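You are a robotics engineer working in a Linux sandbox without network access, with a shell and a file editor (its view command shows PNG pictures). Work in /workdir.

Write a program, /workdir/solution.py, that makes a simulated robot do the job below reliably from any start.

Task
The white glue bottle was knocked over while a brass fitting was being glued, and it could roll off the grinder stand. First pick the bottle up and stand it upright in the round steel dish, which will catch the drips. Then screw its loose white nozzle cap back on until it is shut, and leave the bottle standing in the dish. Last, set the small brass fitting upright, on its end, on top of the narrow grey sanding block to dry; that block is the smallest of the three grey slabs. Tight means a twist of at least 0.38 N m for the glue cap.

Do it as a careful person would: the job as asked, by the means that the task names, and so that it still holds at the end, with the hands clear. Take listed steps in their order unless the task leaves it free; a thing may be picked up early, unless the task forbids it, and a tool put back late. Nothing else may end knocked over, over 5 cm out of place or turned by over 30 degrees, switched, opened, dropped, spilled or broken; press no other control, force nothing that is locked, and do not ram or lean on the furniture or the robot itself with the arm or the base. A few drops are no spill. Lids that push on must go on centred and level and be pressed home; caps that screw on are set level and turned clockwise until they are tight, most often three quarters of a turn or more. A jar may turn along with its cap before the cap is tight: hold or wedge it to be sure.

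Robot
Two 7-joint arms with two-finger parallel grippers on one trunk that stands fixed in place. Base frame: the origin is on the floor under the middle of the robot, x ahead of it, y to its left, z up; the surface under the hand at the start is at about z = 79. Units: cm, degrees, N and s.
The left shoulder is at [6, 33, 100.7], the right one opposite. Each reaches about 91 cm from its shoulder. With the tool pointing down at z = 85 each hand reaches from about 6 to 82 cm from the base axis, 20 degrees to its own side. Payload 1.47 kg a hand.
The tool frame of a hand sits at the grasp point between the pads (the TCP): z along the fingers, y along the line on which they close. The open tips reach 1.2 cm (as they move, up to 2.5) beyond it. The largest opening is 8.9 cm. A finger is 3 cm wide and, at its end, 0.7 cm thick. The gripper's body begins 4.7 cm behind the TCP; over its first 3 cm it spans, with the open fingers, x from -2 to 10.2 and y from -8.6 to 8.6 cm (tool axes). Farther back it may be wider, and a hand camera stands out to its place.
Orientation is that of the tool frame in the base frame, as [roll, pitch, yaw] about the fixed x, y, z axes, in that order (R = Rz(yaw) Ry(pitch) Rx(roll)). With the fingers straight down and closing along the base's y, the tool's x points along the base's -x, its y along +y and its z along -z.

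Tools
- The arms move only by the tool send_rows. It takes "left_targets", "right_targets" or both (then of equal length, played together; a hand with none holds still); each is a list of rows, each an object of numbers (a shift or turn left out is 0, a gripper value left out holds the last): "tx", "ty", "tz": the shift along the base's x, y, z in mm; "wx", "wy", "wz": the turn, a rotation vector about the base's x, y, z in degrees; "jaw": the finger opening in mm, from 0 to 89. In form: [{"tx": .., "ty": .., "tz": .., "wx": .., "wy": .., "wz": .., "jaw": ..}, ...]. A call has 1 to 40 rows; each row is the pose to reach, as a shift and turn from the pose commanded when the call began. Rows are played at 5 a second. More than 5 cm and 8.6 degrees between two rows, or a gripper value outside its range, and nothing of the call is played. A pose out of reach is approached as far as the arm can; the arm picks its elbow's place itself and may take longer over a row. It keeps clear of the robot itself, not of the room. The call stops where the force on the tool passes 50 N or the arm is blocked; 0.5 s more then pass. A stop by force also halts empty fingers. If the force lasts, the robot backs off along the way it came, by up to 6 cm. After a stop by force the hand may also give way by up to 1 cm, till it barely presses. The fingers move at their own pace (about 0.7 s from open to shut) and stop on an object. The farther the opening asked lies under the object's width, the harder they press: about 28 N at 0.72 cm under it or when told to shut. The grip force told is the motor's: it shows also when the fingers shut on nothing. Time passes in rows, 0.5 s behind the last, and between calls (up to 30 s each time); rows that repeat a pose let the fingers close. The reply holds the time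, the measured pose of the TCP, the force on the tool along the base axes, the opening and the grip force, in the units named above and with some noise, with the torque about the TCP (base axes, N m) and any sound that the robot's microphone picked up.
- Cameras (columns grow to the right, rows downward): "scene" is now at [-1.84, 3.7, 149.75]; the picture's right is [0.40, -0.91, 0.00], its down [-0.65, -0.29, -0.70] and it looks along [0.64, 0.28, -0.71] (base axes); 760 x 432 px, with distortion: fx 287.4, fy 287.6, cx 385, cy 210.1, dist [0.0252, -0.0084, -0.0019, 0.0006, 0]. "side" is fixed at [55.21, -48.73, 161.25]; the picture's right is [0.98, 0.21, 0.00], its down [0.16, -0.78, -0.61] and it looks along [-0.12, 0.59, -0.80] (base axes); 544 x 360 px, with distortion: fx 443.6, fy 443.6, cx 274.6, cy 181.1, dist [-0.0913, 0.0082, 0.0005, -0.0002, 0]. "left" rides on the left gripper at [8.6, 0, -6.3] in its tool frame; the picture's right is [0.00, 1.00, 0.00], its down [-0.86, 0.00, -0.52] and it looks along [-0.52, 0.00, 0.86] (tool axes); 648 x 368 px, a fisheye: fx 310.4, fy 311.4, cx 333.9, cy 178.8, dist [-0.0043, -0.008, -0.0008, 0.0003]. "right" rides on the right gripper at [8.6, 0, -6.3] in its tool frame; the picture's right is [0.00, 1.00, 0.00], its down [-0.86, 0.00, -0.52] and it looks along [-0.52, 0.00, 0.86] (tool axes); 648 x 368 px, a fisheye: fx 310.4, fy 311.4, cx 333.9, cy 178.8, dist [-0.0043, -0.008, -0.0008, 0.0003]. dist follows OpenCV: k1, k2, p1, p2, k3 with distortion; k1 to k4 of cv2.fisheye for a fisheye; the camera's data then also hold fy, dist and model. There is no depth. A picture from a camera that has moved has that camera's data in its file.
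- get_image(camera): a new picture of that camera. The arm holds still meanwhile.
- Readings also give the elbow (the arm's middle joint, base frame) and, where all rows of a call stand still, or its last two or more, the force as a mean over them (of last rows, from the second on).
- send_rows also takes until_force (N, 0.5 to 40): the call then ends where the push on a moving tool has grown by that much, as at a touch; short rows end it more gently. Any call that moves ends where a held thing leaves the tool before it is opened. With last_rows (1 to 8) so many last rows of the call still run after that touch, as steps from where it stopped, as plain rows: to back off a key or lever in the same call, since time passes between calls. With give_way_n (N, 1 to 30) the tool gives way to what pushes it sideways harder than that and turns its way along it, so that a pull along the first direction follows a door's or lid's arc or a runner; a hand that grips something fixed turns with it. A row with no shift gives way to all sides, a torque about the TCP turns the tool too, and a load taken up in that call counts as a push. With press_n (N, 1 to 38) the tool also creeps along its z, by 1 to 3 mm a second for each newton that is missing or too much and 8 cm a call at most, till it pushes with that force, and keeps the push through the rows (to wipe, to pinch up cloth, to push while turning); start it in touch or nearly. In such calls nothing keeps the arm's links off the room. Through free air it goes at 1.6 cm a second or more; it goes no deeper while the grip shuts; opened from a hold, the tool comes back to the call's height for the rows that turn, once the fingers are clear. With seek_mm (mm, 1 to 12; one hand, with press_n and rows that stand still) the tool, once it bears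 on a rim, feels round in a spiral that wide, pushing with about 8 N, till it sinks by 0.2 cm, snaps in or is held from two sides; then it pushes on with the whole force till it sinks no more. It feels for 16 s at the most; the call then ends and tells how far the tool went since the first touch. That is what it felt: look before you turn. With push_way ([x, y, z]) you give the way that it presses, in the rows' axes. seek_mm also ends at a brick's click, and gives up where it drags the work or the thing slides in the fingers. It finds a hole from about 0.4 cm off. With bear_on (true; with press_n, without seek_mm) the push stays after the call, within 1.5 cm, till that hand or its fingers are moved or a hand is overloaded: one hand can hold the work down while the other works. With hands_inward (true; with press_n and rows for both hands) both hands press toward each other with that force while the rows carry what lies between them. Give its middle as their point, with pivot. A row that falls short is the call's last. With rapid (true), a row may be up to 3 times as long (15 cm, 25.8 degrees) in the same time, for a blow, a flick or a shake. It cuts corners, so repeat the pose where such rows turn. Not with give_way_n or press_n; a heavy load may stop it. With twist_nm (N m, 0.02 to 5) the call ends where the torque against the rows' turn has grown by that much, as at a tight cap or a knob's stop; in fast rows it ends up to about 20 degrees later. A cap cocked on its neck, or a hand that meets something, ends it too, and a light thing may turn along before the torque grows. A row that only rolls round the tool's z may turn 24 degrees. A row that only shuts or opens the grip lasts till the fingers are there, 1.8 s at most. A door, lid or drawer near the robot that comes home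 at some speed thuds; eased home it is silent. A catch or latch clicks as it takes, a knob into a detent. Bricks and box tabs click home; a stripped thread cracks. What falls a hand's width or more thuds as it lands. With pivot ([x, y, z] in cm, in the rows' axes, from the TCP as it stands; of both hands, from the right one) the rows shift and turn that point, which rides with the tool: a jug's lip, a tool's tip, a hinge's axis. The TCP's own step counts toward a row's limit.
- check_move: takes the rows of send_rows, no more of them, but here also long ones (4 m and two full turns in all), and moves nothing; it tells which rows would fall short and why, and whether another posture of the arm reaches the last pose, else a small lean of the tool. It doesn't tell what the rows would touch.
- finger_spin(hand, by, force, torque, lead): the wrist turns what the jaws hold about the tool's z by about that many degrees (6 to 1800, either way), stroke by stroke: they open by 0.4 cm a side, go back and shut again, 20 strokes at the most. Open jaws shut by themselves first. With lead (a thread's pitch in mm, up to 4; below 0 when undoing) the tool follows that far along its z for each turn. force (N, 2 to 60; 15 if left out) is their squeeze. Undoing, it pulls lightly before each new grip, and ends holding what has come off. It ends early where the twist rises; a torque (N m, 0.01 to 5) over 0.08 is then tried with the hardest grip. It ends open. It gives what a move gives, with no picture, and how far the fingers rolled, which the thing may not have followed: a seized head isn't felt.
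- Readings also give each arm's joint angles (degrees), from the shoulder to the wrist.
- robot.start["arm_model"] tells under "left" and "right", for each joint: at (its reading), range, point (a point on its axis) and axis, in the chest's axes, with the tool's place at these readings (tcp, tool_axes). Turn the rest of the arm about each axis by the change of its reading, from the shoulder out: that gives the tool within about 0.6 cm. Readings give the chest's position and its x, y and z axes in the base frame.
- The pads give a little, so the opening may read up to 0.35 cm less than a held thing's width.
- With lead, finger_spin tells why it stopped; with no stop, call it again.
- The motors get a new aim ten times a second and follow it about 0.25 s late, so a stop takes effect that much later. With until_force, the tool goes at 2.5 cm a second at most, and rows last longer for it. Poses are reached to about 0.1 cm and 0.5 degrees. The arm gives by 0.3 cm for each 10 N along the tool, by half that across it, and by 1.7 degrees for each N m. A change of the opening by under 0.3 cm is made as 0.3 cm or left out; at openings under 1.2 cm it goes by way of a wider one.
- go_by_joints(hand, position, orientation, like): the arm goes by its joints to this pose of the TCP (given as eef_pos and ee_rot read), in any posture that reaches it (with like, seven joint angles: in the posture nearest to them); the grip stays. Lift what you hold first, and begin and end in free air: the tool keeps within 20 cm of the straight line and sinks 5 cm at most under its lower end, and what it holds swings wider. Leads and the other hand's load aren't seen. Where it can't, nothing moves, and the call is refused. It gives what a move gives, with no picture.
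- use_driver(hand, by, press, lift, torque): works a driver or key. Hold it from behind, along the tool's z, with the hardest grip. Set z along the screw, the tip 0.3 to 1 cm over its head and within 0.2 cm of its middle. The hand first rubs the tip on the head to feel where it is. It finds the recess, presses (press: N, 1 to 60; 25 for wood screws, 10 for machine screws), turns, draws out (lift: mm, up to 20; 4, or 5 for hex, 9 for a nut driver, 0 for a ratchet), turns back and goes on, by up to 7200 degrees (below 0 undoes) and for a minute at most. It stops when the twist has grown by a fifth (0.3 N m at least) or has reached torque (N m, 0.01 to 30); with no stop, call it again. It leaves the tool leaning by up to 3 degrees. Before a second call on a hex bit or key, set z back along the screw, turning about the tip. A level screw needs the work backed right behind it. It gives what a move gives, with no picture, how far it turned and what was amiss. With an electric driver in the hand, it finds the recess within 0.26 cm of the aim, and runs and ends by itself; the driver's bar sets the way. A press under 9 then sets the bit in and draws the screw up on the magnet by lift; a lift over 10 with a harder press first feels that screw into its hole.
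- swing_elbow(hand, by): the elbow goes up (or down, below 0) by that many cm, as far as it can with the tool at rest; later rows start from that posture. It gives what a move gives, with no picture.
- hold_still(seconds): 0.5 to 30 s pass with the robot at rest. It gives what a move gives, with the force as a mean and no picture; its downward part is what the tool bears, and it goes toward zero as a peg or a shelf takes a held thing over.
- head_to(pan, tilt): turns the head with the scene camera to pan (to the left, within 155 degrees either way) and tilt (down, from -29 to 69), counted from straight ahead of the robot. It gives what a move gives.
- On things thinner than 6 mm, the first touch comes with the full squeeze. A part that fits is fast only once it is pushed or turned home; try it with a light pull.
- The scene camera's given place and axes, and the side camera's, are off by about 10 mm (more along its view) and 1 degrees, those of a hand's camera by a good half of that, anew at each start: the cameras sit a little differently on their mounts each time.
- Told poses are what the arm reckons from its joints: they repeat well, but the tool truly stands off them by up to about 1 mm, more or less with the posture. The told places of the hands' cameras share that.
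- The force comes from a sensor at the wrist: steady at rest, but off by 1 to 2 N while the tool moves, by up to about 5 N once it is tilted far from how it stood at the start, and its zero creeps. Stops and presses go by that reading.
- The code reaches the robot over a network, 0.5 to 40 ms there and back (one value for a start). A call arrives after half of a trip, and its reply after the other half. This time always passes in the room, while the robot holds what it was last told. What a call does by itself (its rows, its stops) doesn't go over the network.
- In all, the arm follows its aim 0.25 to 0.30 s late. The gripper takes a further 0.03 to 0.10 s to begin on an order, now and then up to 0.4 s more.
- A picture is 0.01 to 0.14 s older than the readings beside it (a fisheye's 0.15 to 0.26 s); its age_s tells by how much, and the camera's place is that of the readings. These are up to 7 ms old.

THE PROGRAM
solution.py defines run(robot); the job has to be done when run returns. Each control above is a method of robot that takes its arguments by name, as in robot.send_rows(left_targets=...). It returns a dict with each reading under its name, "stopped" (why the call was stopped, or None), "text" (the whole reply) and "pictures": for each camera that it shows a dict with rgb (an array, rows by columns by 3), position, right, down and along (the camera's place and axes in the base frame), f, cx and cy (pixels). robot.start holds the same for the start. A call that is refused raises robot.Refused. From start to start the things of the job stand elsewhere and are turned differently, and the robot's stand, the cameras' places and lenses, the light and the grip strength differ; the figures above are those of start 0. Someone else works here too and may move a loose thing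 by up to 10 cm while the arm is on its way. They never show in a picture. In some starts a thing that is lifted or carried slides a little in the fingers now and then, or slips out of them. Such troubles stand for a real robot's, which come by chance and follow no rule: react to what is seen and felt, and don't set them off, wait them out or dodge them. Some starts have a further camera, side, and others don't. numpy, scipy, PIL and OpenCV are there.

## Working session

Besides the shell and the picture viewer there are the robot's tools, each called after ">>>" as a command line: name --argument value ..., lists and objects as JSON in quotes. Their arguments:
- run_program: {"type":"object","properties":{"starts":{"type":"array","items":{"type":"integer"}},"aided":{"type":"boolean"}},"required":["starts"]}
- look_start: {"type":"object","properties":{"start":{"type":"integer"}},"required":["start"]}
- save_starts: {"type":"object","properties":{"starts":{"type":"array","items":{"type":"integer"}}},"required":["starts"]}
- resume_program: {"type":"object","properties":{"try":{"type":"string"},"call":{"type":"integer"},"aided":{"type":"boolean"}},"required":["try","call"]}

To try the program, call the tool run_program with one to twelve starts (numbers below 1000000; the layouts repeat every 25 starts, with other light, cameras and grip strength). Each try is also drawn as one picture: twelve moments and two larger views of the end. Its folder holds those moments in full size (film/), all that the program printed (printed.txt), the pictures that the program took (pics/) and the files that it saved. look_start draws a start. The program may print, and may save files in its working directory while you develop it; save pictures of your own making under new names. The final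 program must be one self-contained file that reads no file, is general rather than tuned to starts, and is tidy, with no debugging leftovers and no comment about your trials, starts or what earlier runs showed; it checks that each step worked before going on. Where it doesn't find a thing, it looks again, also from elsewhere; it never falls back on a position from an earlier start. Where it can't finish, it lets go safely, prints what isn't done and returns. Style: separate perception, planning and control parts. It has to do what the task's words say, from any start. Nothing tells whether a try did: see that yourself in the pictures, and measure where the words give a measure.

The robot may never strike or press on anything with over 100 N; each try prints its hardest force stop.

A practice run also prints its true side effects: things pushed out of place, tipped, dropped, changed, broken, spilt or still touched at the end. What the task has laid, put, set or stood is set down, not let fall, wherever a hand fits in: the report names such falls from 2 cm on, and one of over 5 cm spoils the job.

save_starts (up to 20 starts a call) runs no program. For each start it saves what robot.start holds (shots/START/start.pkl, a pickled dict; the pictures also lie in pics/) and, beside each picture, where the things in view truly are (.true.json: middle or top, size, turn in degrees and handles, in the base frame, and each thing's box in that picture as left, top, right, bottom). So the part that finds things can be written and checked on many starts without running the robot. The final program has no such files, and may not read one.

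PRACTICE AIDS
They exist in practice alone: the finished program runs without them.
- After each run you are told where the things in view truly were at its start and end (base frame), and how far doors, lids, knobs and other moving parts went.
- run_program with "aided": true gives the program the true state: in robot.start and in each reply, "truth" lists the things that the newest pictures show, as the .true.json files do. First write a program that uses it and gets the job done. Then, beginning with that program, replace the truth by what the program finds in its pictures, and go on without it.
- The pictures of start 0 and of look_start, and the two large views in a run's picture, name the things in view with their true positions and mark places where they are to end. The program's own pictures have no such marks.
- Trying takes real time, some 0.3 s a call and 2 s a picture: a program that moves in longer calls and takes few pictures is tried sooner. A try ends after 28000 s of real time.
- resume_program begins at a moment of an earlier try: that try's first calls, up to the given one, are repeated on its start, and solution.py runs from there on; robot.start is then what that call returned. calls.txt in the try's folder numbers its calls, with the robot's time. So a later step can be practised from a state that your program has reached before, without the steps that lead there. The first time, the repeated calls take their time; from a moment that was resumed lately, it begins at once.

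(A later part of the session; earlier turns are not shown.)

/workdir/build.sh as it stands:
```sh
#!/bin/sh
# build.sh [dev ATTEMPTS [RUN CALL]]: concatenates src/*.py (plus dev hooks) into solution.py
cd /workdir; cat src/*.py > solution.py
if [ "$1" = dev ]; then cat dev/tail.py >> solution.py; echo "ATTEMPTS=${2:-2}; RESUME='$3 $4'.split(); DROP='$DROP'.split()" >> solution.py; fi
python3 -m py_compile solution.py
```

```bash
cd /workdir && cat src/5_job.py
```

```text
# ======================================================================================
# The job: steps that each check their result, and what to do when one fails
# ======================================================================================

class Job:
    ATTEMPTS = 7
    TIGHT, TIGHT_ENOUGH = 0.50, 0.41   # N m: the twist aimed at, and the least that is accepted

    def __init__(self, robot):
        self.rig = Rig(robot)
        self.scene = Scene()
        self.planner = Planner({hand: Arm(robot.start, hand) for hand in SIDE}, self.scene)
        self.mounts = {}
        self.taken_at = dict.fromkeys(SIDE)   # for a hand that carries something: its stance where it took it
        self.cap_is_tight = False

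    # ---- getting about ----

    def note_held_things(self):
        for hand, grip in self.rig.grips.items():
            if grip:
                self.scene.poses[grip.thing] = self.rig.tool(hand) @ grip.pose

    def other_arm(self, hand):
        """The arm that `hand` has to keep clear of."""
        self.note_held_things()
        return self.planner.spheres(self.rig.stance(OTHER[hand]))

    def travel(self, goal):
        """Bring an arm into the planned stance if there is a clear way; tells whether there was."""
        hand, other_arm = goal.hand, self.other_arm(goal.hand)
        low_ways = LOW_WAYS if self.rig.stance(hand).load() in ((CAP,), (FITTING,)) else ()
        for margin, climb in (*low_ways, *itertools.product(MARGINS, [np.inf])):
            now = self.rig.stance(hand)
            there = replace(now, tool=goal.tool, joints=goal.joints)
            start, end = (self.planner.in_the_open(stance, other_arm, margin) for stance in (now, there))
            corners = self.planner.way(start, end.joints, other_arm, margin, climb)
            if corners is None:
                continue
            hops = [self.planner.at_joints(now, joints)
                    for a, b in zip(corners, corners[1:]) for joints in between(a, b, 25.0)]
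            if start is not now:
                self.rig.slide_to(hand, start.tool, step=1.5)
            if all(map(self.rig.take_posture, hops[:-1] + [end])):
                if end is not there:
                    self.rig.slide_to(hand, goal.tool, step=1.5)
                return True
        return False

    def travel_to_any(self, goals):
        for goal in itertools.islice(filter(None, goals), 4):
            if self.travel(goal):
                return goal
        raise NoWay("there is no clear way for the hand")

    def parks(self, hand):
        now = self.rig.stance(hand)
        return np.abs(now.joints - REST_JOINTS).max() < 10 or self.travel(self.planner.at_joints(now, REST_JOINTS))

    def make_room(self, hand):
        """Park the other hand unless it holds something; this one may have to get out of its way first."""
        other = OTHER[hand]
        if not (self.rig.grips[other] or self.parks(other) or self.parks(hand) and self.parks(other)):
            raise NoWay(f"there is no clear way back for the {other} hand")

    # ---- looking ----

    def look(self, hand):
        picture = self.rig.picture(hand)
        mount = self.mounts.get(hand, np.zeros(6))
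        return View(hand, picture, self.rig.tool(hand), self.rig.opening(hand), mount, self.other_arm(hand))

    def survey(self, shift):
        """Look over the bench with both hands, and find the things and the obstacles."""
        views = []
        for hand in SIDE:
            self.make_room(hand)
            self.rig.set_opening(hand, 0)
            tools = survey_poses(hand, shift)
            stances = [Stance(hand, tool, 0, None, self.planner.posture(hand, tool)) for tool in tools]
            own = [self.look(hand) for stance in stances if stance.joints is not None and self.travel(stance)]
            if len(own) < 4:
                raise NoWay(f"the {hand} hand can't get over the bench")
            if hand not in self.mounts:
                self.mounts[hand] = calibrate(own)
            views += own
        self.scene.survey(views)

    def need(self, *things):
        for thing in things:
            if thing not in self.scene.poses:
                raise Setback(f"the {thing.name} was not found")

    def seek(self, thing, hand, along_with=()):
        """Look for the thing from several sides with this hand's camera; gives the view that showed it."""
        used = []
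        for _ in range(3):
            lookouts = self.planner.lookouts(self.rig.stance(hand), (thing, *along_with), self.other_arm(hand), used)
            used.append(self.travel_to_any(lookouts))
            view = self.look(hand)
            if self.scene.find_again(thing, view):
                return view
        raise Setback(f"the {thing.name} is not seen near its last place")

    def check_place_of(self, thing, hand):
        if not self.scene.find_again(thing, self.look(hand)):
            self.seek(thing, hand)

    def measure_grip(self, hand, views):
        """See how the held thing sits in the fingers; it may have slid."""
        grip, tool = self.rig.grips[hand], self.rig.tool(hand)
        pose = best_of(fit_held(grip.thing, tool, grip.pose, views, self.scene.hider(grip.thing)), least=0.4)
        if pose:
            self.rig.grips[hand] = Grip(grip.thing, pose)

    # ---- taking and setting down ----

    def hover_before(self, grasps):
        """Bring an open hand before the first of the planned grasps to which there is a way; gives that one."""
        for grasp in grasps[:4]:
            self.make_room(grasp.hand)
            self.rig.set_opening(grasp.hand, grasp.opening)
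            hover = self.planner.onward(grasp, drawn_back(grasp.tool))
            if hover and self.travel(hover):
                return grasp
        raise NoWay("there is no clear way to a grip")

    def take(self, thing, plan):
        """Grip the thing in a stance from `plan`. It is looked at from close by,
        and again between the open fingers, since someone may move it. Gives the hand."""
        def times_tried(stance):
            return sum(length(rotation_vector(stance.tool.R @ tool.R.T)) < 20 for tool in tried)

        tried = []
        for _ in range(5):
            planned_for, grasp = self.scene.poses[thing], self.hover_before(sorted(plan(), key=times_tried))
            hand = grasp.hand
            if not self.scene.find_again(thing, self.look(hand)):
                self.seek(thing, hand)
            elif thing.is_near(planned_for, self.scene.poses[thing]):
                tool = moved_along(grasp.tool, thing, planned_for, self.scene.poses[thing])
                self.rig.slide_to(hand, drawn_back(tool))
                blocked = self.rig.follow(hand, straight(drawn_back(tool), tool, step=0.5), until_force=8)
                if not blocked and self.scene.is_still_there(thing, self.look(hand)):
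                    self.rig.grip(hand, thing, self.scene.poses[thing])
                    return hand
                tried.append(tool)
                self.rig.slide_to(hand, drawn_back(tool), step=1.0)
                self.check_place_of(thing, hand)
        raise Setback(f"the {thing.name} could not be gripped")

    def pick_up(self, thing, plan):
        hand = self.take(thing, plan)
        self.taken_at[hand] = self.rig.stance(hand)
        self.rig.slide_to(hand, self.rig.tool(hand).shifted(5 * Z), step=0.6)
        return hand

    def let_go(self, hand):
        """Open the fingers and draw the hand out."""
        self.taken_at[hand] = None
        self.note_held_things()
        self.rig.set_opening(hand, min(FULL_OPENING, self.rig.opening(hand) + 1.2))
        self.rig.follow(hand, straight(self.rig.tool(hand), drawn_back(self.rig.tool(hand)), step=1.0))

    def lower_onto(self, hand, goal):
        """Bring the held thing straight down to the goal until its support bears it."""
        self.rig.slide_to(hand, Pose([*goal.p[:2], self.rig.tool(hand).p[2]], goal.R))
        self.rig.slide_to(hand, goal.shifted(2 * Z), step=0.5, until_force=6)
        if not self.rig.lower_to_touch(hand, 4.0, force=3.5):
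            raise Setback(f"the {self.rig.grips[hand].thing.name} met nothing to stand on")

    def set_down(self, hand, support, places, rise, inspect):
        """Set the held thing on the support. `places` lists the places on it; `inspect` takes a last
        look at support and grip while the thing hangs `rise` over its place."""
        thing = self.rig.grips[hand].thing
        for _ in range(4):
            self.make_room(hand)
            placings = self.planner.placings(hand, self.rig.grips[hand], places(self.scene), support)
            above = (self.planner.onward(stance, stance.tool.shifted(rise * Z)) for _, stance in placings)
            planned = self.travel_to_any(above).tool.shifted(-rise * Z)
            place, origin = planned @ self.rig.grips[hand].pose, places(self.scene)[0][0].p
            inspect()
            grip = self.rig.grips[hand]
            place = set_at(planned @ grip.pose, place.p + places(self.scene)[0][0].p - origin, place.axis)
            goal = grip.tool_for(place)
            stayed = length(self.rig.tool(hand).p - planned.p - rise * Z) < 1
            if stayed and length(goal.p - planned.p) < 1.2 and length(rotation_vector(goal.R @ planned.R.T)) < 6:
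                self.lower_onto(hand, goal)
                self.let_go(hand)
                self.scene.poses[thing] = place
                return
        raise Setback(f"the {thing.name} could not be lined up with its place")

    def move_on_table(self, thing, places, choices):
        hand = self.pick_up(thing, lambda: self.planner.carries(thing, places, choices=choices))
        self.set_down(hand, None, lambda _: places, 4.0, lambda: self.measure_grip(hand, [self.look(hand)]))
        self.seek(thing, hand)

    def pick_up_part(self, thing, plan):
        """Pick up the cap or the fitting. If `plan` has no grip for it as it lies, it is first stood, or else
        laid, on a roomy part of the table. A cap that is set down on the edge of its skirt settles upright."""
        for _ in range(3):
            if plan():
                break
            upright = places_on(thing, table_spots(self.scene, thing), (0, 24) if thing is CAP else (0,))
            if self.planner.carries(thing, upright):
                self.move_on_table(thing, upright, grasp_choices)
            else:
                self.move_on_table(thing, self.planner.handy_places(thing), rough_grasp_choices)
        return self.pick_up(thing, plan)

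    # ---- first: the bottle into the dish ----

    def stand_bottle(self):
        self.need(BOTTLE, DISH)
        hand = self.pick_up(BOTTLE, lambda: self.planner.carries(BOTTLE, dish_places(self.scene), DISH))

        def inspect():
            self.rig.set_opening(OTHER[hand], FULL_OPENING)
            views = []
            with suppress(NoWay):
                views.append(self.seek(DISH, OTHER[hand], along_with=(BOTTLE,)))
            self.measure_grip(hand, views + [self.look(hand)])

        self.set_down(hand, DISH, dish_places, 5.0, inspect)
        self.make_room(hand)
        self.seek(BOTTLE, hand, along_with=(DISH,))
        self.check_place_of(DISH, hand)
        if not self.scene.bottle_stands_in_dish():
            raise Setback("the glue bottle does not stand in the dish")

    # ---- second: the cap onto the bottle ----

    def aim_cap(self, hand, first):
        """Look at the held cap and the neck with the same camera; gives the tool pose that joins them."""
        self.rig.slide_to(hand, first.shifted(LOOK_GAP * Z))
        view = self.look(hand)
        self.measure_grip(hand, [view])
        bottle = best_of([fit_outline(BOTTLE.shape, set_at(self.scene.poses[BOTTLE], self.scene.poses[BOTTLE].p),
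                                      [view], (0.3, 0.3, 0.05, 0.3, 0.3, 0), self.scene.hider(BOTTLE))], least=0.3)
        neck = (bottle or self.scene.poses[BOTTLE])(BOTTLE.shape.height * Z)
        grip = self.rig.grips[hand]
        return grip.tool_for(set_at(first @ grip.pose, neck))

    def held_cap(self, hand):
        return self.rig.tool(hand) @ self.rig.grips[hand].pose

    def thread_holds(self, hand, free_force):
        """Pull lightly at the cap, step by step. If it holds, the hand goes back; else the cap has come up with it."""
        for pull in range(1, 6):
            self.rig.slide_to(hand, self.rig.tool(hand).shifted(0.4 * Z), step=0.1)
            if self.rig.lift_force(hand) < free_force - 2.0:
                self.rig.slide_to(hand, self.rig.tool(hand).shifted((0.15 - 0.4 * pull) * Z), step=0.15)
                return True
        return False

    def start_thread(self, hand, first):
        """Set the cap on the neck and give it a first turn; if the thread doesn't take, try a little aside."""
        offsets = [0.27 * heading(yaw) for yaw in (0, 180, 120, 300, 60, 240)]
        taken = self.taken_at[hand]
        for offset in [np.zeros(3), *offsets, *(1.8 * offset for offset in offsets)]:
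            goal = self.aim_cap(hand, first).shifted(offset)
            self.rig.slide_to(hand, goal.shifted(1.3 * Z), step=1.0)
            free_force = self.rig.lift_force(hand)
            self.taken_at[hand] = None   # a cap that may hang in the thread must not be carried off
            if self.rig.lower_to_touch(hand, 2.2, force=5):
                self.rig.turn(hand, self.held_cap(hand).p, STROKE, step=8, press_n=5, twist_nm=0.25)
            if self.thread_holds(hand, free_force):
                return
            self.taken_at[hand] = taken
        raise Setback("the cap's thread did not take")

    def grip_cap_anew(self, hand, first):
        """Open, turn the wrist back and grip again, centred on the cap. Gives the torque reading at no load."""
        cap = set_at(self.held_cap(hand), [*self.held_cap(hand).p[:2], self.scene.neck().p[2] + 0.15])
        self.rig.set_opening(hand, opening_for(CAP, 1.0))
        self.rig.slide_to(hand, grasp_pose(CAP, cap, CAP_GRIP_HEIGHT, bearing(-first.R[:, 0]), 0))
        no_load = self.rig.twist(hand)
        self.rig.grip(hand, CAP, cap)
        return no_load

    def screw_home(self, hand, first):
        """Run the cap down until it binds, then tighten it in small steps while reading the twist."""
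        for _ in range(12):
            self.grip_cap_anew(hand, first)
            if self.rig.turn(hand, self.held_cap(hand).p, STROKE, step=6, twist_nm=0.18):
                break
        else:
            raise Setback("the cap turns without getting tight")
        no_load, greatest = self.grip_cap_anew(hand, first), 0.0
        for _ in range(int(STROKE / 2.5)):
            self.rig.turn(hand, self.held_cap(hand).p, 2.5, step=2.5)
            twist = self.rig.twist(hand) - no_load
            greatest = max(greatest, twist)
            if twist > self.TIGHT or greatest > max(self.TIGHT_ENOUGH, twist) + 0.05:   # or the fingers slip
                break
        print(f"cap tightened to {greatest:.2f} N m")
        if greatest < self.TIGHT_ENOUGH:
            raise Setback("the cap is not tight")

    def close_bottle(self):
        self.need(CAP)
        turning, holding = self.planner.screwing()
        turner, holder, planned_for = turning.hand, holding.hand, self.scene.poses[BOTTLE]

        def as_planned(stance):
            if length(self.scene.poses[BOTTLE].p - planned_for.p) > 1.5:
                raise Setback("the glue bottle has moved")
            return [replace(stance, tool=moved_along(stance.tool, BOTTLE, planned_for, self.scene.poses[BOTTLE]))]

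        threaded = False
        if self.scene.cap_is_on_neck():
            self.take(BOTTLE, lambda: as_planned(holding))
            self.take(CAP, lambda: as_planned(turning))
            threaded = self.thread_holds(turner, self.rig.lift_force(turner))
        else:
            self.pick_up_part(CAP, lambda: self.planner.cap_grasps(turning))
            self.travel_to_any([self.planner.onward(turning, turning.tool.shifted(LOOK_GAP * Z))])
            self.take(BOTTLE, lambda: as_planned(holding))
        if not threaded:
            self.start_thread(turner, turning.tool)
        self.screw_home(turner, turning.tool)
        self.let_go(turner)
        self.let_go(holder)
        for thing in (BOTTLE, CAP):
            self.check_place_of(thing, turner)
        self.cap_is_tight = self.scene.bottle_stands_in_dish() and self.scene.cap_is_on_neck()
        if not self.cap_is_tight:
            raise Setback("the shut bottle is not seen standing in the dish")

    # ---- last: the fitting onto the block ----

    def stand_fitting(self):
        self.need(FITTING, BLOCK)
        hand = self.pick_up_part(FITTING, lambda: self.planner.carries(FITTING, block_places(self.scene)))

        def inspect():
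            view = self.look(hand)
            self.measure_grip(hand, [view])
            if not self.scene.find_again(BLOCK, view):
                self.seek(BLOCK, hand)

        self.set_down(hand, BLOCK, block_places, 4.0, inspect)
        self.check_place_of(FITTING, hand)
        if not self.scene.fitting_stands_on_block():
            raise Setback("the brass fitting does not stand on the block")

    # ---- the whole ----

    def left_to_do(self):
        steps = ((self.scene.bottle_stands_in_dish(), "stand the glue bottle in the dish", self.stand_bottle),
                 (self.cap_is_tight, "screw the cap on", self.close_bottle),
                 (self.scene.fitting_stands_on_block(), "stand the brass fitting on the block", self.stand_fitting))
        return [(name, step) for done, name, step in steps if not done]

    def put_down(self, hand):
        """Set the held thing back where it was taken, or failing that on whatever is under it."""
        taken = self.taken_at[hand]
        with suppress(Setback):
            if taken:
                self.travel_to_any([self.planner.onward(taken, taken.tool.shifted(4 * Z))])
                return self.lower_onto(hand, taken.tool)
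        if self.rig.grips[hand]:
            self.rig.lower_to_touch(hand, self.rig.tool(hand).p[2] - TABLE_Z, force=4)

    def withdraw(self):
        """Let go of everything safely and park both hands; one that carries something goes last."""
        for hand in sorted(SIDE, key=lambda each: (bool(self.taken_at[each]), self.rig.stance(each).load() != (CAP,))):
            try:
                if self.rig.grips[hand]:
                    self.put_down(hand)
                stance = self.rig.stance(hand)
                if stance.grip or self.planner.hand_clearance(stance, [stance.tool])[0] < 1.5:
                    self.let_go(hand)
                self.taken_at[hand] = None
                self.parks(hand)
            except Setback as setback:
                print(f"while drawing back: {setback}")
        with suppress(Setback):
            for hand in SIDE:
                self.parks(hand)

    def run(self):
        for attempt in range(self.ATTEMPTS):
            try:
                if not attempt:
                    self.clear_the_bench()
                self.survey(shift=np.array([-1.5, 3.0 * (-1) ** attempt, 0]) * min(attempt, 1))
                while self.left_to_do():
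                    name, step = self.left_to_do()[0]
                    step()
                    print(f"done: {name}")
            except (Setback, ValueError, cv2.error) as setback:   # the last two: pictures that show too little
                print(f"setback: {setback}")
            self.withdraw()
            if not self.left_to_do():
                return
        print("not done: " + "; ".join(name for name, _ in self.left_to_do()))

    def clear_the_bench(self):
        """Before anything is known, draw both hands up and toward the trunk."""
        for hand in SIDE:
            tool = self.rig.tool(hand)
            self.rig.slide_to(hand, Pose([min(tool.p[0], 33), tool.p[1], max(tool.p[2], 108)], tool.R))


def run(robot):
    Job(robot).run()
```

```bash
cd /workdir && ./build.sh && md5sum solution.py && grep -n "truth\|open(\|pickle" solution.py | head
```

```text
27176aa0246a7d7d2aed96e0283d02cc  solution.py
1067:    def in_the_open(self, stance, other_arm, margin):
1394:            start, end = (self.planner.in_the_open(stance, other_arm, margin) for stance in (now, there))
```

>>> run_program --starts '[127,233,344,461]'

```text
start 127: the program ran to its end; ended at 358 s after 219 calls; force stops 0; side effects: none; picture: runs/024_start127/film.png
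truly, at the start (base frame, cm): wood glue bottle middle [44.3, 10.1, 82.6], turned -90.0 degrees; steel parts dish middle [60.3, -6.7, 81.1], turned 90.0 degrees; brass fitting middle [55.0, 6.0, 80.6], turned -90.0 degrees; grey sanding block middle [78.2, 1.6, 84.0], turned -145.0 degrees; fittings box middle [65.2, 16.6, 89.0], turned -57.0 degrees; glue cap middle [45.0, -10.0, 81.1], turned -90.0 degrees; eye shield middle [67.0, -18.4, 106.1], turned to 0.0 degrees (shut 100.0, open 0.0); tool rest middle [58.6, -18.5, 88.0], slid to 0.0 (shut 0.0, open 2.2); tool rest clamp knob middle [57.7, -22.1, 87.1], turned to 180.0 degrees (shut 0.0, open 180.0); concrete paver middle [62.4, 33.7, 81.5], turned -57.0 degrees; belt roller middle [42.9, -40.3, 87.9], turned to 0.0 degrees (shut 0.0, open 360.0); clear fittings pack middle [71.1, 16.1, 86.8], turned -57.0 degrees; grey lapping stone middle [68.5, 37.7, 85.5], turned -31.0 degrees; grinding wheel middle [69.2, -18.7, 89.7], turned to 0.0 degrees (shut 0.0, open 360.0); grinder switch middle [60.7, -29.5, 82.1], turned to -14.0 degrees (shut -14.0, open 14.0)
truly, at the end (base frame, cm): wood glue bottle middle [60.6, -6.3, 88.7], turned 177.0 degrees; steel parts dish middle [60.3, -6.7, 81.1], turned 90.0 degrees; brass fitting middle [78.5, 1.7, 87.6], turned -95.0 degrees; grey sanding block middle [78.2, 1.6, 84.0], turned -145.0 degrees; belt roller middle [42.9, -40.3, 87.9], turned to 0.0 degrees (shut 0.0, open 360.0); quench pot middle [47.0, -60.0, 83.5], turned -90.0 degrees
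truly, parts that move: eye shield turns from 100 (shut) to 0 (open) degrees: 0 at the start, 0 to 0 on the way, 0 at the end; tool rest slides from 0 (shut) to 22 (open) mm: 0 at the start, 0 to 0 on the way, 0 at the end; tool rest clamp knob turns from 0 (shut) to 180 (open) degrees: 180 at the start, 180 to 180 on the way, 180 at the end; belt roller turns from 0 (shut) to 360 (open) degrees: 0 at the start, 0 to 0 on the way, 0 at the end; grinding wheel turns from 0 (shut) to 360 (open) degrees: 0 at the start, 0 to 0 on the way, 0 at the end; grinder switch turns from -14 (shut) to 14 (open) degrees: -14 at the start, -14 to -14 on the way, -14 at the end
done: stand the glue bottle in the dish
cap tightened to 0.52 N m
done: screw the cap on
done: stand the brass fitting on the block

start 233: the program ran to its end; ended at 345 s after 214 calls; force stops 0; side effects: none; picture: runs/024_start233/film.png
truly, at the start (base frame, cm): wood glue bottle middle [34.3, 5.1, 82.6], turned -90.0 degrees; steel parts dish middle [44.8, -15.5, 81.1], turned -7.0 degrees; brass fitting middle [45.0, 1.0, 80.6], turned -90.0 degrees; grey sanding block middle [68.1, -3.4, 84.0], turned -145.0 degrees; eye shield middle [57.0, -23.4, 106.1], turned to 0.0 degrees (shut 100.0, open 0.0); fittings box middle [55.2, 11.6, 89.0], turned -57.0 degrees; tool rest middle [48.6, -23.5, 88.0], slid to 0.0 (shut 0.0, open 2.2); tool rest clamp knob middle [47.7, -27.1, 87.1], turned to 180.0 degrees (shut 0.0, open 180.0); glue cap middle [35.0, -15.0, 81.1], turned -90.0 degrees; clear fittings pack middle [61.1, 11.1, 86.8], turned -57.0 degrees; grinding wheel middle [59.2, -23.7, 89.7], turned to 0.0 degrees (shut 0.0, open 360.0); belt roller middle [32.9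, -45.3, 87.9], turned to 0.0 degrees (shut 0.0, open 360.0); concrete paver middle [52.4, 28.7, 81.5], turned -57.0 degrees; grinder switch middle [50.7, -34.5, 82.1], turned to -14.0 degrees (shut -14.0, open 14.0); grey lapping stone middle [58.5, 32.7, 85.5], turned -31.0 degrees; wide pine packer middle [68.2, -3.2, 80.5], turned -145.0 degrees
truly, at the end (base frame, cm): wood glue bottle middle [45.0, -15.2, 88.7], turned 116.0 degrees; steel parts dish middle [44.8, -15.5, 81.1], turned -7.0 degrees; brass fitting middle [65.4, -5.2, 87.6], turned -90.0 degrees; grey sanding block middle [68.1, -3.4, 84.0], turned -145.0 degrees; belt roller middle [32.9, -45.3, 87.9], turned to 0.0 degrees (shut 0.0, open 360.0); glue cap middle [45.0, -15.2, 99.2], turned 116.0 degrees; tool rest clamp knob middle [47.7, -27.1, 87.1], turned to 180.0 degrees (shut 0.0, open 180.0); eye shield middle [57.0, -23.4, 106.1], turned to 0.0 degrees (shut 100.0, open 0.0); tool rest middle [48.6, -23.5, 88.0], slid to 0.0 (shut 0.0, open 2.2); rusty steel wedge middle [46.5, 59.0, 90.7], turned -12.0 degrees; grinder switch middle [50.7, -34.5, 82.1], turned to -14.0 degrees (shut -14.0, open 14.0); quench pot middle [37.0, -65.0, 83.5], turned -90.0 degrees; concrete paver middle [52.4, 28.7, 81.5], turned -57.0 degrees; grey lapping stone middle [58.5, 32.7, 85.5], turned -31.0 degrees; grinding wheel middle [59.2, -23.7, 89.7], turned to 0.0 degrees (shut 0.0, open 360.0)
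truly, parts that move: eye shield turns from 100 (shut) to 0 (open) degrees: 0 at the start, 0 to 0 on the way, 0 at the end; tool rest slides from 0 (shut) to 22 (open) mm: 0 at the start, 0 to 0 on the way, 0 at the end; tool rest clamp knob turns from 0 (shut) to 180 (open) degrees: 180 at the start, 180 to 180 on the way, 180 at the end; grinding wheel turns from 0 (shut) to 360 (open) degrees: 0 at the start, 0 to 0 on the way, 0 at the end; belt roller turns from 0 (shut) to 360 (open) degrees: 0 at the start, 0 to 0 on the way, 0 at the end; grinder switch turns from -14 (shut) to 14 (open) degrees: -14 at the start, -14 to -14 on the way, -14 at the end
done: stand the glue bottle in the dish
cap tightened to 0.51 N m
done: screw the cap on
done: stand the brass fitting on the block

start 344: the program ran to its end; ended at 353 s after 214 calls; force stops 0; side effects: none; picture: runs/024_start344/film.png
truly, at the start (base frame, cm): wood glue bottle middle [39.3, 5.1, 82.6], turned -90.0 degrees; steel parts dish middle [39.5, -28.7, 81.1], turned 72.0 degrees; brass fitting middle [50.0, 1.0, 80.6], turned -90.0 degrees; grey sanding block middle [73.1, -3.3, 84.0], turned -145.0 degrees; eye shield middle [62.0, -23.4, 106.1], turned to 0.0 degrees (shut 100.0, open 0.0); tool rest middle [53.6, -23.5, 88.0], slid to 0.0 (shut 0.0, open 2.2); glue cap middle [40.0, -15.0, 81.1], turned -90.0 degrees; tool rest clamp knob middle [52.7, -27.1, 87.1], turned to 180.0 degrees (shut 0.0, open 180.0); fittings box middle [60.2, 11.6, 89.0], turned -57.0 degrees; grinding wheel middle [64.2, -23.7, 89.7], turned to 0.0 degrees (shut 0.0, open 360.0); belt roller middle [37.9, -45.3, 87.9], turned to 0.0 degrees (shut 0.0, open 360.0); clear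 fittings pack middle [66.1, 11.1, 86.8], turned -57.0 degrees; grinder switch middle [55.7, -34.5, 82.1], turned to -14.0 degrees (shut -14.0, open 14.0); concrete paver middle [57.4, 28.7, 81.5], turned -57.0 degrees; grey lapping stone middle [63.5, 32.7, 85.5], turned -31.0 degrees
truly, at the end (base frame, cm): wood glue bottle middle [39.7, -28.8, 88.7], turned 129.0 degrees; steel parts dish middle [39.5, -28.7, 81.1], turned 72.0 degrees; brass fitting middle [70.5, -5.1, 87.6], turned -125.0 degrees; grey sanding block middle [73.2, -3.4, 84.0], turned -145.0 degrees; glue cap middle [39.7, -28.8, 99.2], turned -92.0 degrees; belt roller middle [37.9, -45.3, 87.9], turned to 0.0 degrees (shut 0.0, open 360.0); tool rest clamp knob middle [52.7, -27.1, 87.1], turned to 180.0 degrees (shut 0.0, open 180.0); tool rest middle [53.6, -23.5, 88.0], slid to 0.0 (shut 0.0, open 2.2); rusty steel wedge middle [51.5, 59.0, 90.7], turned -12.0 degrees; eye shield middle [62.0, -23.4, 106.1], turned to 0.0 degrees (shut 100.0, open 0.0); grinder switch middle [55.7, -34.5, 82.1], turned to -14.0 degrees (shut -14.0, open 14.0); quench pot middle [42.0, -65.0, 83.5], turned -90.0 degrees
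truly, parts that move: eye shield turns from 100 (shut) to 0 (open) degrees: 0 at the start, 0 to 0 on the way, 0 at the end; tool rest slides from 0 (shut) to 22 (open) mm: 0 at the start, 0 to 0 on the way, 0 at the end; tool rest clamp knob turns from 0 (shut) to 180 (open) degrees: 180 at the start, 180 to 180 on the way, 180 at the end; grinding wheel turns from 0 (shut) to 360 (open) degrees: 0 at the start, 0 to 0 on the way, 0 at the end; belt roller turns from 0 (shut) to 360 (open) degrees: 0 at the start, 0 to 0 on the way, 0 at the end; grinder switch turns from -14 (shut) to 14 (open) degrees: -14 at the start, -14 to -14 on the way, -14 at the end
done: stand the glue bottle in the dish
cap tightened to 0.50 N m
done: screw the cap on
done: stand the brass fitting on the block

start 461: the program ran to its end; ended at 698 s after 456 calls; force stops 0; side effects: none; picture: runs/024_start461/film.png
truly, at the start (base frame, cm): wood glue bottle middle [44.3, 10.1, 82.6], turned -90.0 degrees; steel parts dish middle [56.8, -11.3, 81.1], turned -173.0 degrees; brass fitting middle [55.0, 6.0, 80.6], turned -90.0 degrees; grey sanding block middle [78.2, 1.6, 84.0], turned -145.0 degrees; tool rest middle [58.6, -18.5, 88.0], slid to 0.0 (shut 0.0, open 2.2); tool rest clamp knob middle [57.7, -22.1, 87.1], turned to 180.0 degrees (shut 0.0, open 180.0); glue cap middle [45.0, -10.0, 81.1], turned -90.0 degrees; eye shield middle [67.0, -18.4, 106.1], turned to 0.0 degrees (shut 100.0, open 0.0); belt roller middle [42.9, -40.3, 87.9], turned to 0.0 degrees (shut 0.0, open 360.0); grinding wheel middle [69.2, -18.7, 89.7], turned to 0.0 degrees (shut 0.0, open 360.0); grinder switch middle [60.7, -29.5, 82.1], turned to -14.0 degrees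 (shut -14.0, open 14.0); fittings box middle [65.2, 16.6, 89.0], turned -57.0 degrees; concrete paver middle [62.4, 33.7, 81.5], turned -57.0 degrees; clear fittings pack middle [71.1, 16.1, 86.8], turned -57.0 degrees; orange rag middle [82.4, -10.2, 83.1], its own corners [[73.6, -5.3, 79.5], [72.3, -14.6, 79.2], [93.5, -18.3, 80.3], [92.2, 2.5, 81.0]], 49% lying open
truly, at the end (base frame, cm): wood glue bottle middle [56.7, -10.6, 88.7], turned 153.0 degrees; steel parts dish middle [56.8, -11.3, 81.1], turned -173.0 degrees; brass fitting middle [75.4, -0.1, 87.6], turned -19.0 degrees; grey sanding block middle [78.2, 1.6, 84.0], turned -145.0 degrees; belt roller middle [42.9, -40.3, 87.9], turned to 0.0 degrees (shut 0.0, open 360.0); quench pot middle [47.0, -60.0, 83.5], turned -90.0 degrees
truly, parts that move: tool rest slides from 0 (shut) to 22 (open) mm: 0 at the start, 0 to 0 on the way, -0 at the end; tool rest clamp knob turns from 0 (shut) to 180 (open) degrees: 180 at the start, 180 to 180 on the way, 180 at the end; eye shield turns from 100 (shut) to 0 (open) degrees: 0 at the start, 0 to 0 on the way, 0 at the end; belt roller turns from 0 (shut) to 360 (open) degrees: 0 at the start, 0 to 0 on the way, 0 at the end; grinding wheel turns from 0 (shut) to 360 (open) degrees: 0 at the start, 0 to 0 on the way, 0 at the end; grinder switch turns from -14 (shut) to 14 (open) degrees: -14 at the start, -14 to -14 on the way, -14 at the end
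done: stand the glue bottle in the dish
cap tightened to 0.46 N m
done: screw the cap on
setback: the brass fitting is not in the left hand
setback: the left hand did not get through its move: stopped in row 6 (left hand): the force on the tool changed by as much as was asked; the commanded pose now lies on the row's line, as far along as the tool got
done: stand the brass fitting on the block
```

View /workdir/runs/024_start461/film.png

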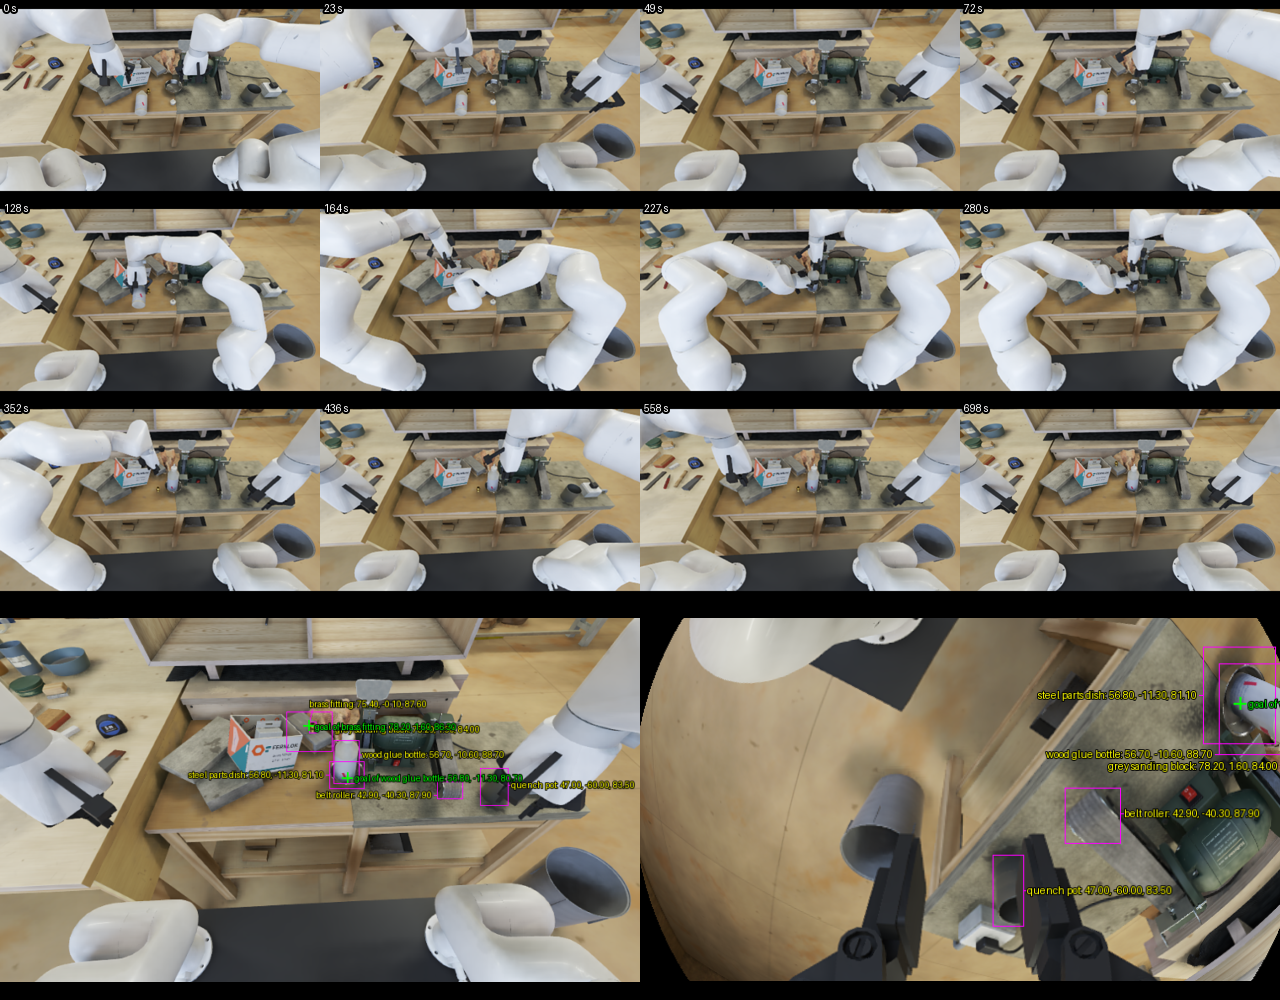

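```bash
cd /workdir && ls runs/024_start461 runs/024_start461/film; cut -c1-220 runs/024_start461/calls.txt | sed -n 170,330p
```

```text
runs/024_start461:
calls.txt
film
film.png
pics
printed.txt
solution.py

runs/024_start461/film:
00_0s.png
01_23s.png
02_49s.png
03_72s.png
04_128s.png
05_164s.png
06_227s.png
07_280s.png
08_352s.png
09_436s.png
10_558s.png
11_698s.png
170 268.8 s send_rows
171 269.6 s send_rows
172 270.4 s send_rows
173 271.1 s send_rows
174 271.9 s send_rows
175 272.7 s send_rows
176 273.5 s send_rows
177 274.2 s send_rows
178 275.0 s send_rows
179 275.8 s send_rows
180 276.6 s send_rows
181 277.3 s send_rows
182 278.1 s send_rows
183 278.9 s send_rows
184 279.6 s send_rows
185 280.4 s send_rows
186 281.2 s send_rows
187 281.9 s send_rows
188 282.7 s send_rows
189 283.5 s send_rows
190 284.2 s send_rows
191 285.0 s send_rows
192 285.8 s send_rows
193 286.6 s send_rows
194 287.3 s send_rows
195 288.1 s send_rows
196 288.9 s send_rows
197 289.6 s send_rows
198 290.4 s send_rows
199 291.4 s send_rows
200 294.0 s send_rows
201 294.9 s send_rows
202 297.3 s send_rows
203 298.3 s hold_still
204 298.3 s get_image
205 299.6 s hold_still
206 299.6 s get_image
207 316.6 s go_by_joints
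208 317.9 s go_by_joints
209 319.4 s go_by_joints
210 320.8 s go_by_joints
211 321.9 s send_rows
212 323.4 s go_by_joints
213 324.8 s go_by_joints
214 326.3 s go_by_joints
215 327.9 s go_by_joints
216 329.6 s go_by_joints
217 330.6 s hold_still
218 330.6 s get_image
219 334.2 s go_by_joints
220 335.8 s go_by_joints
221 336.9 s hold_still
222 336.9 s get_image
223 341.2 s go_by_joints
224 342.2 s hold_still
225 342.2 s get_image
226 352.4 s go_by_joints
227 354.2 s go_by_joints
228 355.8 s send_rows
229 356.8 s hold_still
230 356.8 s get_image
231 357.8 s send_rows
232 362.1 s send_rows
233 363.1 s hold_still
234 363.1 s get_image
235 364.5 s send_rows
236 366.3 s send_rows
237 367.3 s send_rows
238 369.9 s send_rows
239 372.3 s go_by_joints
240 374.5 s go_by_joints
241 375.9 s go_by_joints
242 377.4 s go_by_joints
243 378.4 s send_rows
244 380.3 s go_by_joints
245 381.3 s go_by_joints
246 382.3 s hold_still
247 382.3 s get_image
248 383.3 s go_by_joints
249 384.3 s hold_still
250 384.3 s get_image
251 386.1 s go_by_joints
252 387.1 s hold_still
253 387.1 s get_image
254 388.1 s go_by_joints
255 389.1 s hold_still
256 389.2 s get_image
257 390.5 s go_by_joints
258 391.5 s hold_still
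259 391.5 s get_image
260 393.3 s go_by_joints
261 394.4 s hold_still
262 394.4 s get_image
263 396.1 s go_by_joints
264 397.1 s hold_still
265 397.2 s get_image
266 398.1 s go_by_joints
267 399.1 s hold_still
268 399.1 s get_image
269 402.1 s go_by_joints
270 403.1 s hold_still
271 403.1 s get_image
272 405.0 s go_by_joints
273 406.8 s go_by_joints
274 407.8 s hold_still
275 407.8 s get_image
276 409.8 s go_by_joints
277 411.6 s go_by_joints
278 413.5 s go_by_joints
279 414.6 s send_rows
280 416.5 s go_by_joints
281 417.5 s go_by_joints
282 418.5 s hold_still
283 418.5 s get_image
284 420.3 s go_by_joints
285 421.3 s hold_still
286 421.3 s get_image
287 422.3 s go_by_joints
288 423.3 s hold_still
289 423.3 s get_image
290 424.3 s go_by_joints
291 425.3 s hold_still
292 425.3 s get_image
293 427.4 s go_by_joints
294 428.4 s hold_still
295 428.4 s get_image
296 429.4 s go_by_joints
297 430.4 s hold_still
298 430.4 s get_image
299 431.4 s go_by_joints
300 432.4 s hold_still
301 432.4 s get_image
302 433.3 s go_by_joints
303 434.3 s hold_still
304 434.3 s get_image
305 436.5 s go_by_joints
306 437.5 s hold_still
307 437.5 s get_image
308 439.4 s go_by_joints
309 441.2 s go_by_joints
310 442.2 s hold_still
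311 442.2 s get_image
312 474.5 s go_by_joints
313 476.8 s go_by_joints
314 478.0 s send_rows
315 480.3 s go_by_joints
316 482.3 s go_by_joints
317 484.2 s go_by_joints
318 486.1 s go_by_joints
319 487.3 s go_by_joints
320 488.3 s hold_still
321 488.3 s get_image
322 489.2 s send_rows
323 493.6 s send_rows
324 494.6 s hold_still
325 494.6 s get_image
326 496.1 s send_rows
327 498.4 s send_rows
328 502.1 s go_by_joints
329 504.6 s go_by_joints
330 506.8 s go_by_joints
```

```bash
cd /workdir && cut -c1-220 runs/024_start461/calls.txt | sed -n 330,460p | awk '{printf "%s:%s:%s  ", $1,$2,substr($4,1,6)} END {print ""}'; ls runs/024_start461/pics | tr '\n' ' '; cat dev/m.py
```

```text
330:506.8:go_by_  331:508.1:go_by_  332:509.1:go_by_  333:510.8:go_by_  334:511.8:hold_s  335:511.8:get_im  336:515.6:go_by_  337:516.7:hold_s  338:516.7:get_im  339:520.6:send_r  340:522.3:send_r  341:528.2:go_by_  342:529.8:go_by_  343:530.8:go_by_  344:533.0:go_by_  345:534.7:go_by_  346:535.4:send_r  347:537.1:send_r  348:538.4:send_r  349:539.4:send_r  350:542.0:send_r  351:543.5:go_by_  352:545.4:go_by_  353:547.4:go_by_  354:549.3:go_by_  355:551.3:go_by_  356:552.6:send_r  357:553.7:go_by_  358:554.9:go_by_  359:555.9:hold_s  360:555.9:get_im  361:557.0:go_by_  362:558.0:hold_s  363:558.0:get_im  364:559.0:go_by_  365:560.0:hold_s  366:560.0:get_im  367:561.8:go_by_  368:562.8:hold_s  369:562.8:get_im  370:564.3:go_by_  371:565.3:hold_s  372:565.3:get_im  373:566.3:go_by_  374:567.3:hold_s  375:567.3:get_im  376:569.1:go_by_  377:570.1:hold_s  378:570.1:get_im  379:571.0:go_by_  380:572.0:hold_s  381:572.0:get_im  382:575.0:go_by_  383:576.0:hold_s  384:576.0:get_im  385:577.9:go_by_  386:579.7:go_by_  387:580.7:hold_s  388:580.7:get_im  389:583.1:go_by_  390:585.4:go_by_  391:586.6:go_by_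  392:587.8:go_by_  393:588.8:hold_s  394:588.8:get_im  395:590.6:go_by_  396:591.6:hold_s  397:591.6:get_im  398:592.6:go_by_  399:593.6:hold_s  400:593.7:get_im  401:594.6:go_by_  402:595.7:hold_s  403:595.7:get_im  404:597.0:go_by_  405:598.0:hold_s  406:598.0:get_im  407:599.8:go_by_  408:600.8:hold_s  409:600.8:get_im  410:601.8:go_by_  411:602.8:hold_s  412:602.8:get_im  413:603.8:go_by_  414:604.8:hold_s  415:604.8:get_im  416:607.8:go_by_  417:608.8:hold_s  418:608.8:get_im  419:610.7:go_by_  420:612.5:go_by_  421:613.5:hold_s  422:613.5:get_im  423:644.7:send_r  424:646.2:go_by_  425:647.7:go_by_  426:649.1:go_by_  427:650.1:hold_s  428:650.2:get_im  429:651.1:send_r  430:655.5:send_r  431:656.5:hold_s  432:656.5:get_im  433:658.0:send_r  434:660.4:send_r  435:662.3:go_by_  436:663.3:go_by_  437:664.7:go_by_  438:666.5:go_by_  439:667.5:hold_s  440:667.5:get_im  441:672.7:send_r  442:673.8:go_by_  443:674.8:hold_s  444:674.8:get_im  445:678.9:send_r  446:680.2:send_r  447:684.7:send_r  448:685.7:send_r  449:688.3:send_r  450:689.3:hold_s  451:689.3:get_im  452:691.8:go_by_  453:693.8:go_by_  454:695.1:go_by_  455:697.2:go_by_  456:698.4:go_by_  
000_left.json 000_left.png 000_right.json 000_right.png 000_scene.json 000_scene.png 000_side.json 000_side.png 012_left.json 012_left.png 015_left.json 015_left.png 018_left.json 018_left.png 022_left.json 022_left.png 025_left.json 025_left.png 029_left.json 029_left.png 032_left.json 032_left.png 035_left.json 035_left.png 039_left.json 039_left.png 044_left.json 044_left.png 056_right.json 056_right.png 060_right.json 060_right.png 063_right.json 063_right.png 066_right.json 066_right.png 070_right.json 070_right.png 073_right.json 073_right.png 077_right.json 077_right.png 080_right.json 080_right.png 084_right.json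 084_right.png 088_right.json 088_right.png 097_right.json 097_right.png 102_right.json 102_right.png 119_left.json 119_left.png 121_right.json 121_right.png 137_right.json 137_right.png 139_right.json 139_right.png 144_right.json 144_right.png 148_right.json 148_right.png 160_left.json 160_left.png 164_left.json 164_left.png 168_right.json 168_right.png 234_right.json 234_right.png 236_right.json 236_right.png 249_left.json 249_left.png 254_left.json 254_left.png 257_left.json 257_left.png 263_left.json 263_left.png 267_left.json 267_left.png 281_left.json 281_left.png 284_left.json 284_left.png 287_left.json 287_left.png 290_left.json 290_left.png 293_left.json 293_left.png 297_left.json 297_left.png 300_left.json 300_left.png 303_left.json 303_left.png 306_left.json 306_left.png 310_left.json 310_left.png 319_right.json 319_right.png 322_right.json 322_right.png 325_right.json 325_right.png 328_right.json 328_right.png 331_right.json 331_right.png 334_right.json 334_right.png 337_right.json 337_right.png 340_right.json 340_right.png 344_right.json 344_right.png 348_right.json 348_right.png 359_left.json 359_left.png 363_left.json 363_left.png 374_left.json 374_left.png 377_left.json 377_left.png 400_left.json 400_left.png 404_left.json 404_left.png 407_left.json 407_left.png 410_left.json 410_left.png 413_left.json 413_left.png 416_left.json 416_left.png 419_left.json 419_left.png 422_left.json 422_left.png 425_left.json 425_left.png 429_left.json 429_left.png 436_right.json 436_right.png 439_right.json 439_right.png 442_right.json 442_right.png 445_right.json 445_right.png 448_right.json 448_right.png 451_right.json 451_right.png 454_right.json 454_right.png 457_right.json 457_right.png 460_right.json 460_right.png 464_right.json 464_right.png 471_right.json 471_right.png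 475_right.json 475_right.png 483_right.json 483_right.png 487_right.json 487_right.png 495_right.json 495_right.png import sys,cv2,numpy as np,glob
def mont(ims,cols,out,names=None):
    H=max(i.shape[0] for i in ims);W=max(i.shape[1] for i in ims)
    rows=(len(ims)+cols-1)//cols
    M=np.zeros((rows*H,cols*W,3),np.uint8)
    for k,im in enumerate(ims):
        im=im.copy()
        if im.ndim==2: im=cv2.cvtColor(im,cv2.COLOR_GRAY2BGR)
        if names: cv2.putText(im,str(names[k]),(5,20),0,0.6,(0,255,255),2)
        M[k//cols*H:k//cols*H+im.shape[0],k%cols*W:k%cols*W+im.shape[1]]=im
    cv2.imwrite(out,M)
if __name__=='__main__':
    cols,scale,out=int(sys.argv[1]),float(sys.argv[2]),sys.argv[3]
    fs=sys.argv[4:]
    mont([cv2.resize(cv2.imread(f),None,fx=scale,fy=scale,interpolation=cv2.INTER_CUBIC if scale>1 else cv2.INTER_AREA) for f in fs],cols,out,[f.split('/')[-1][:-4] for f in fs])
```

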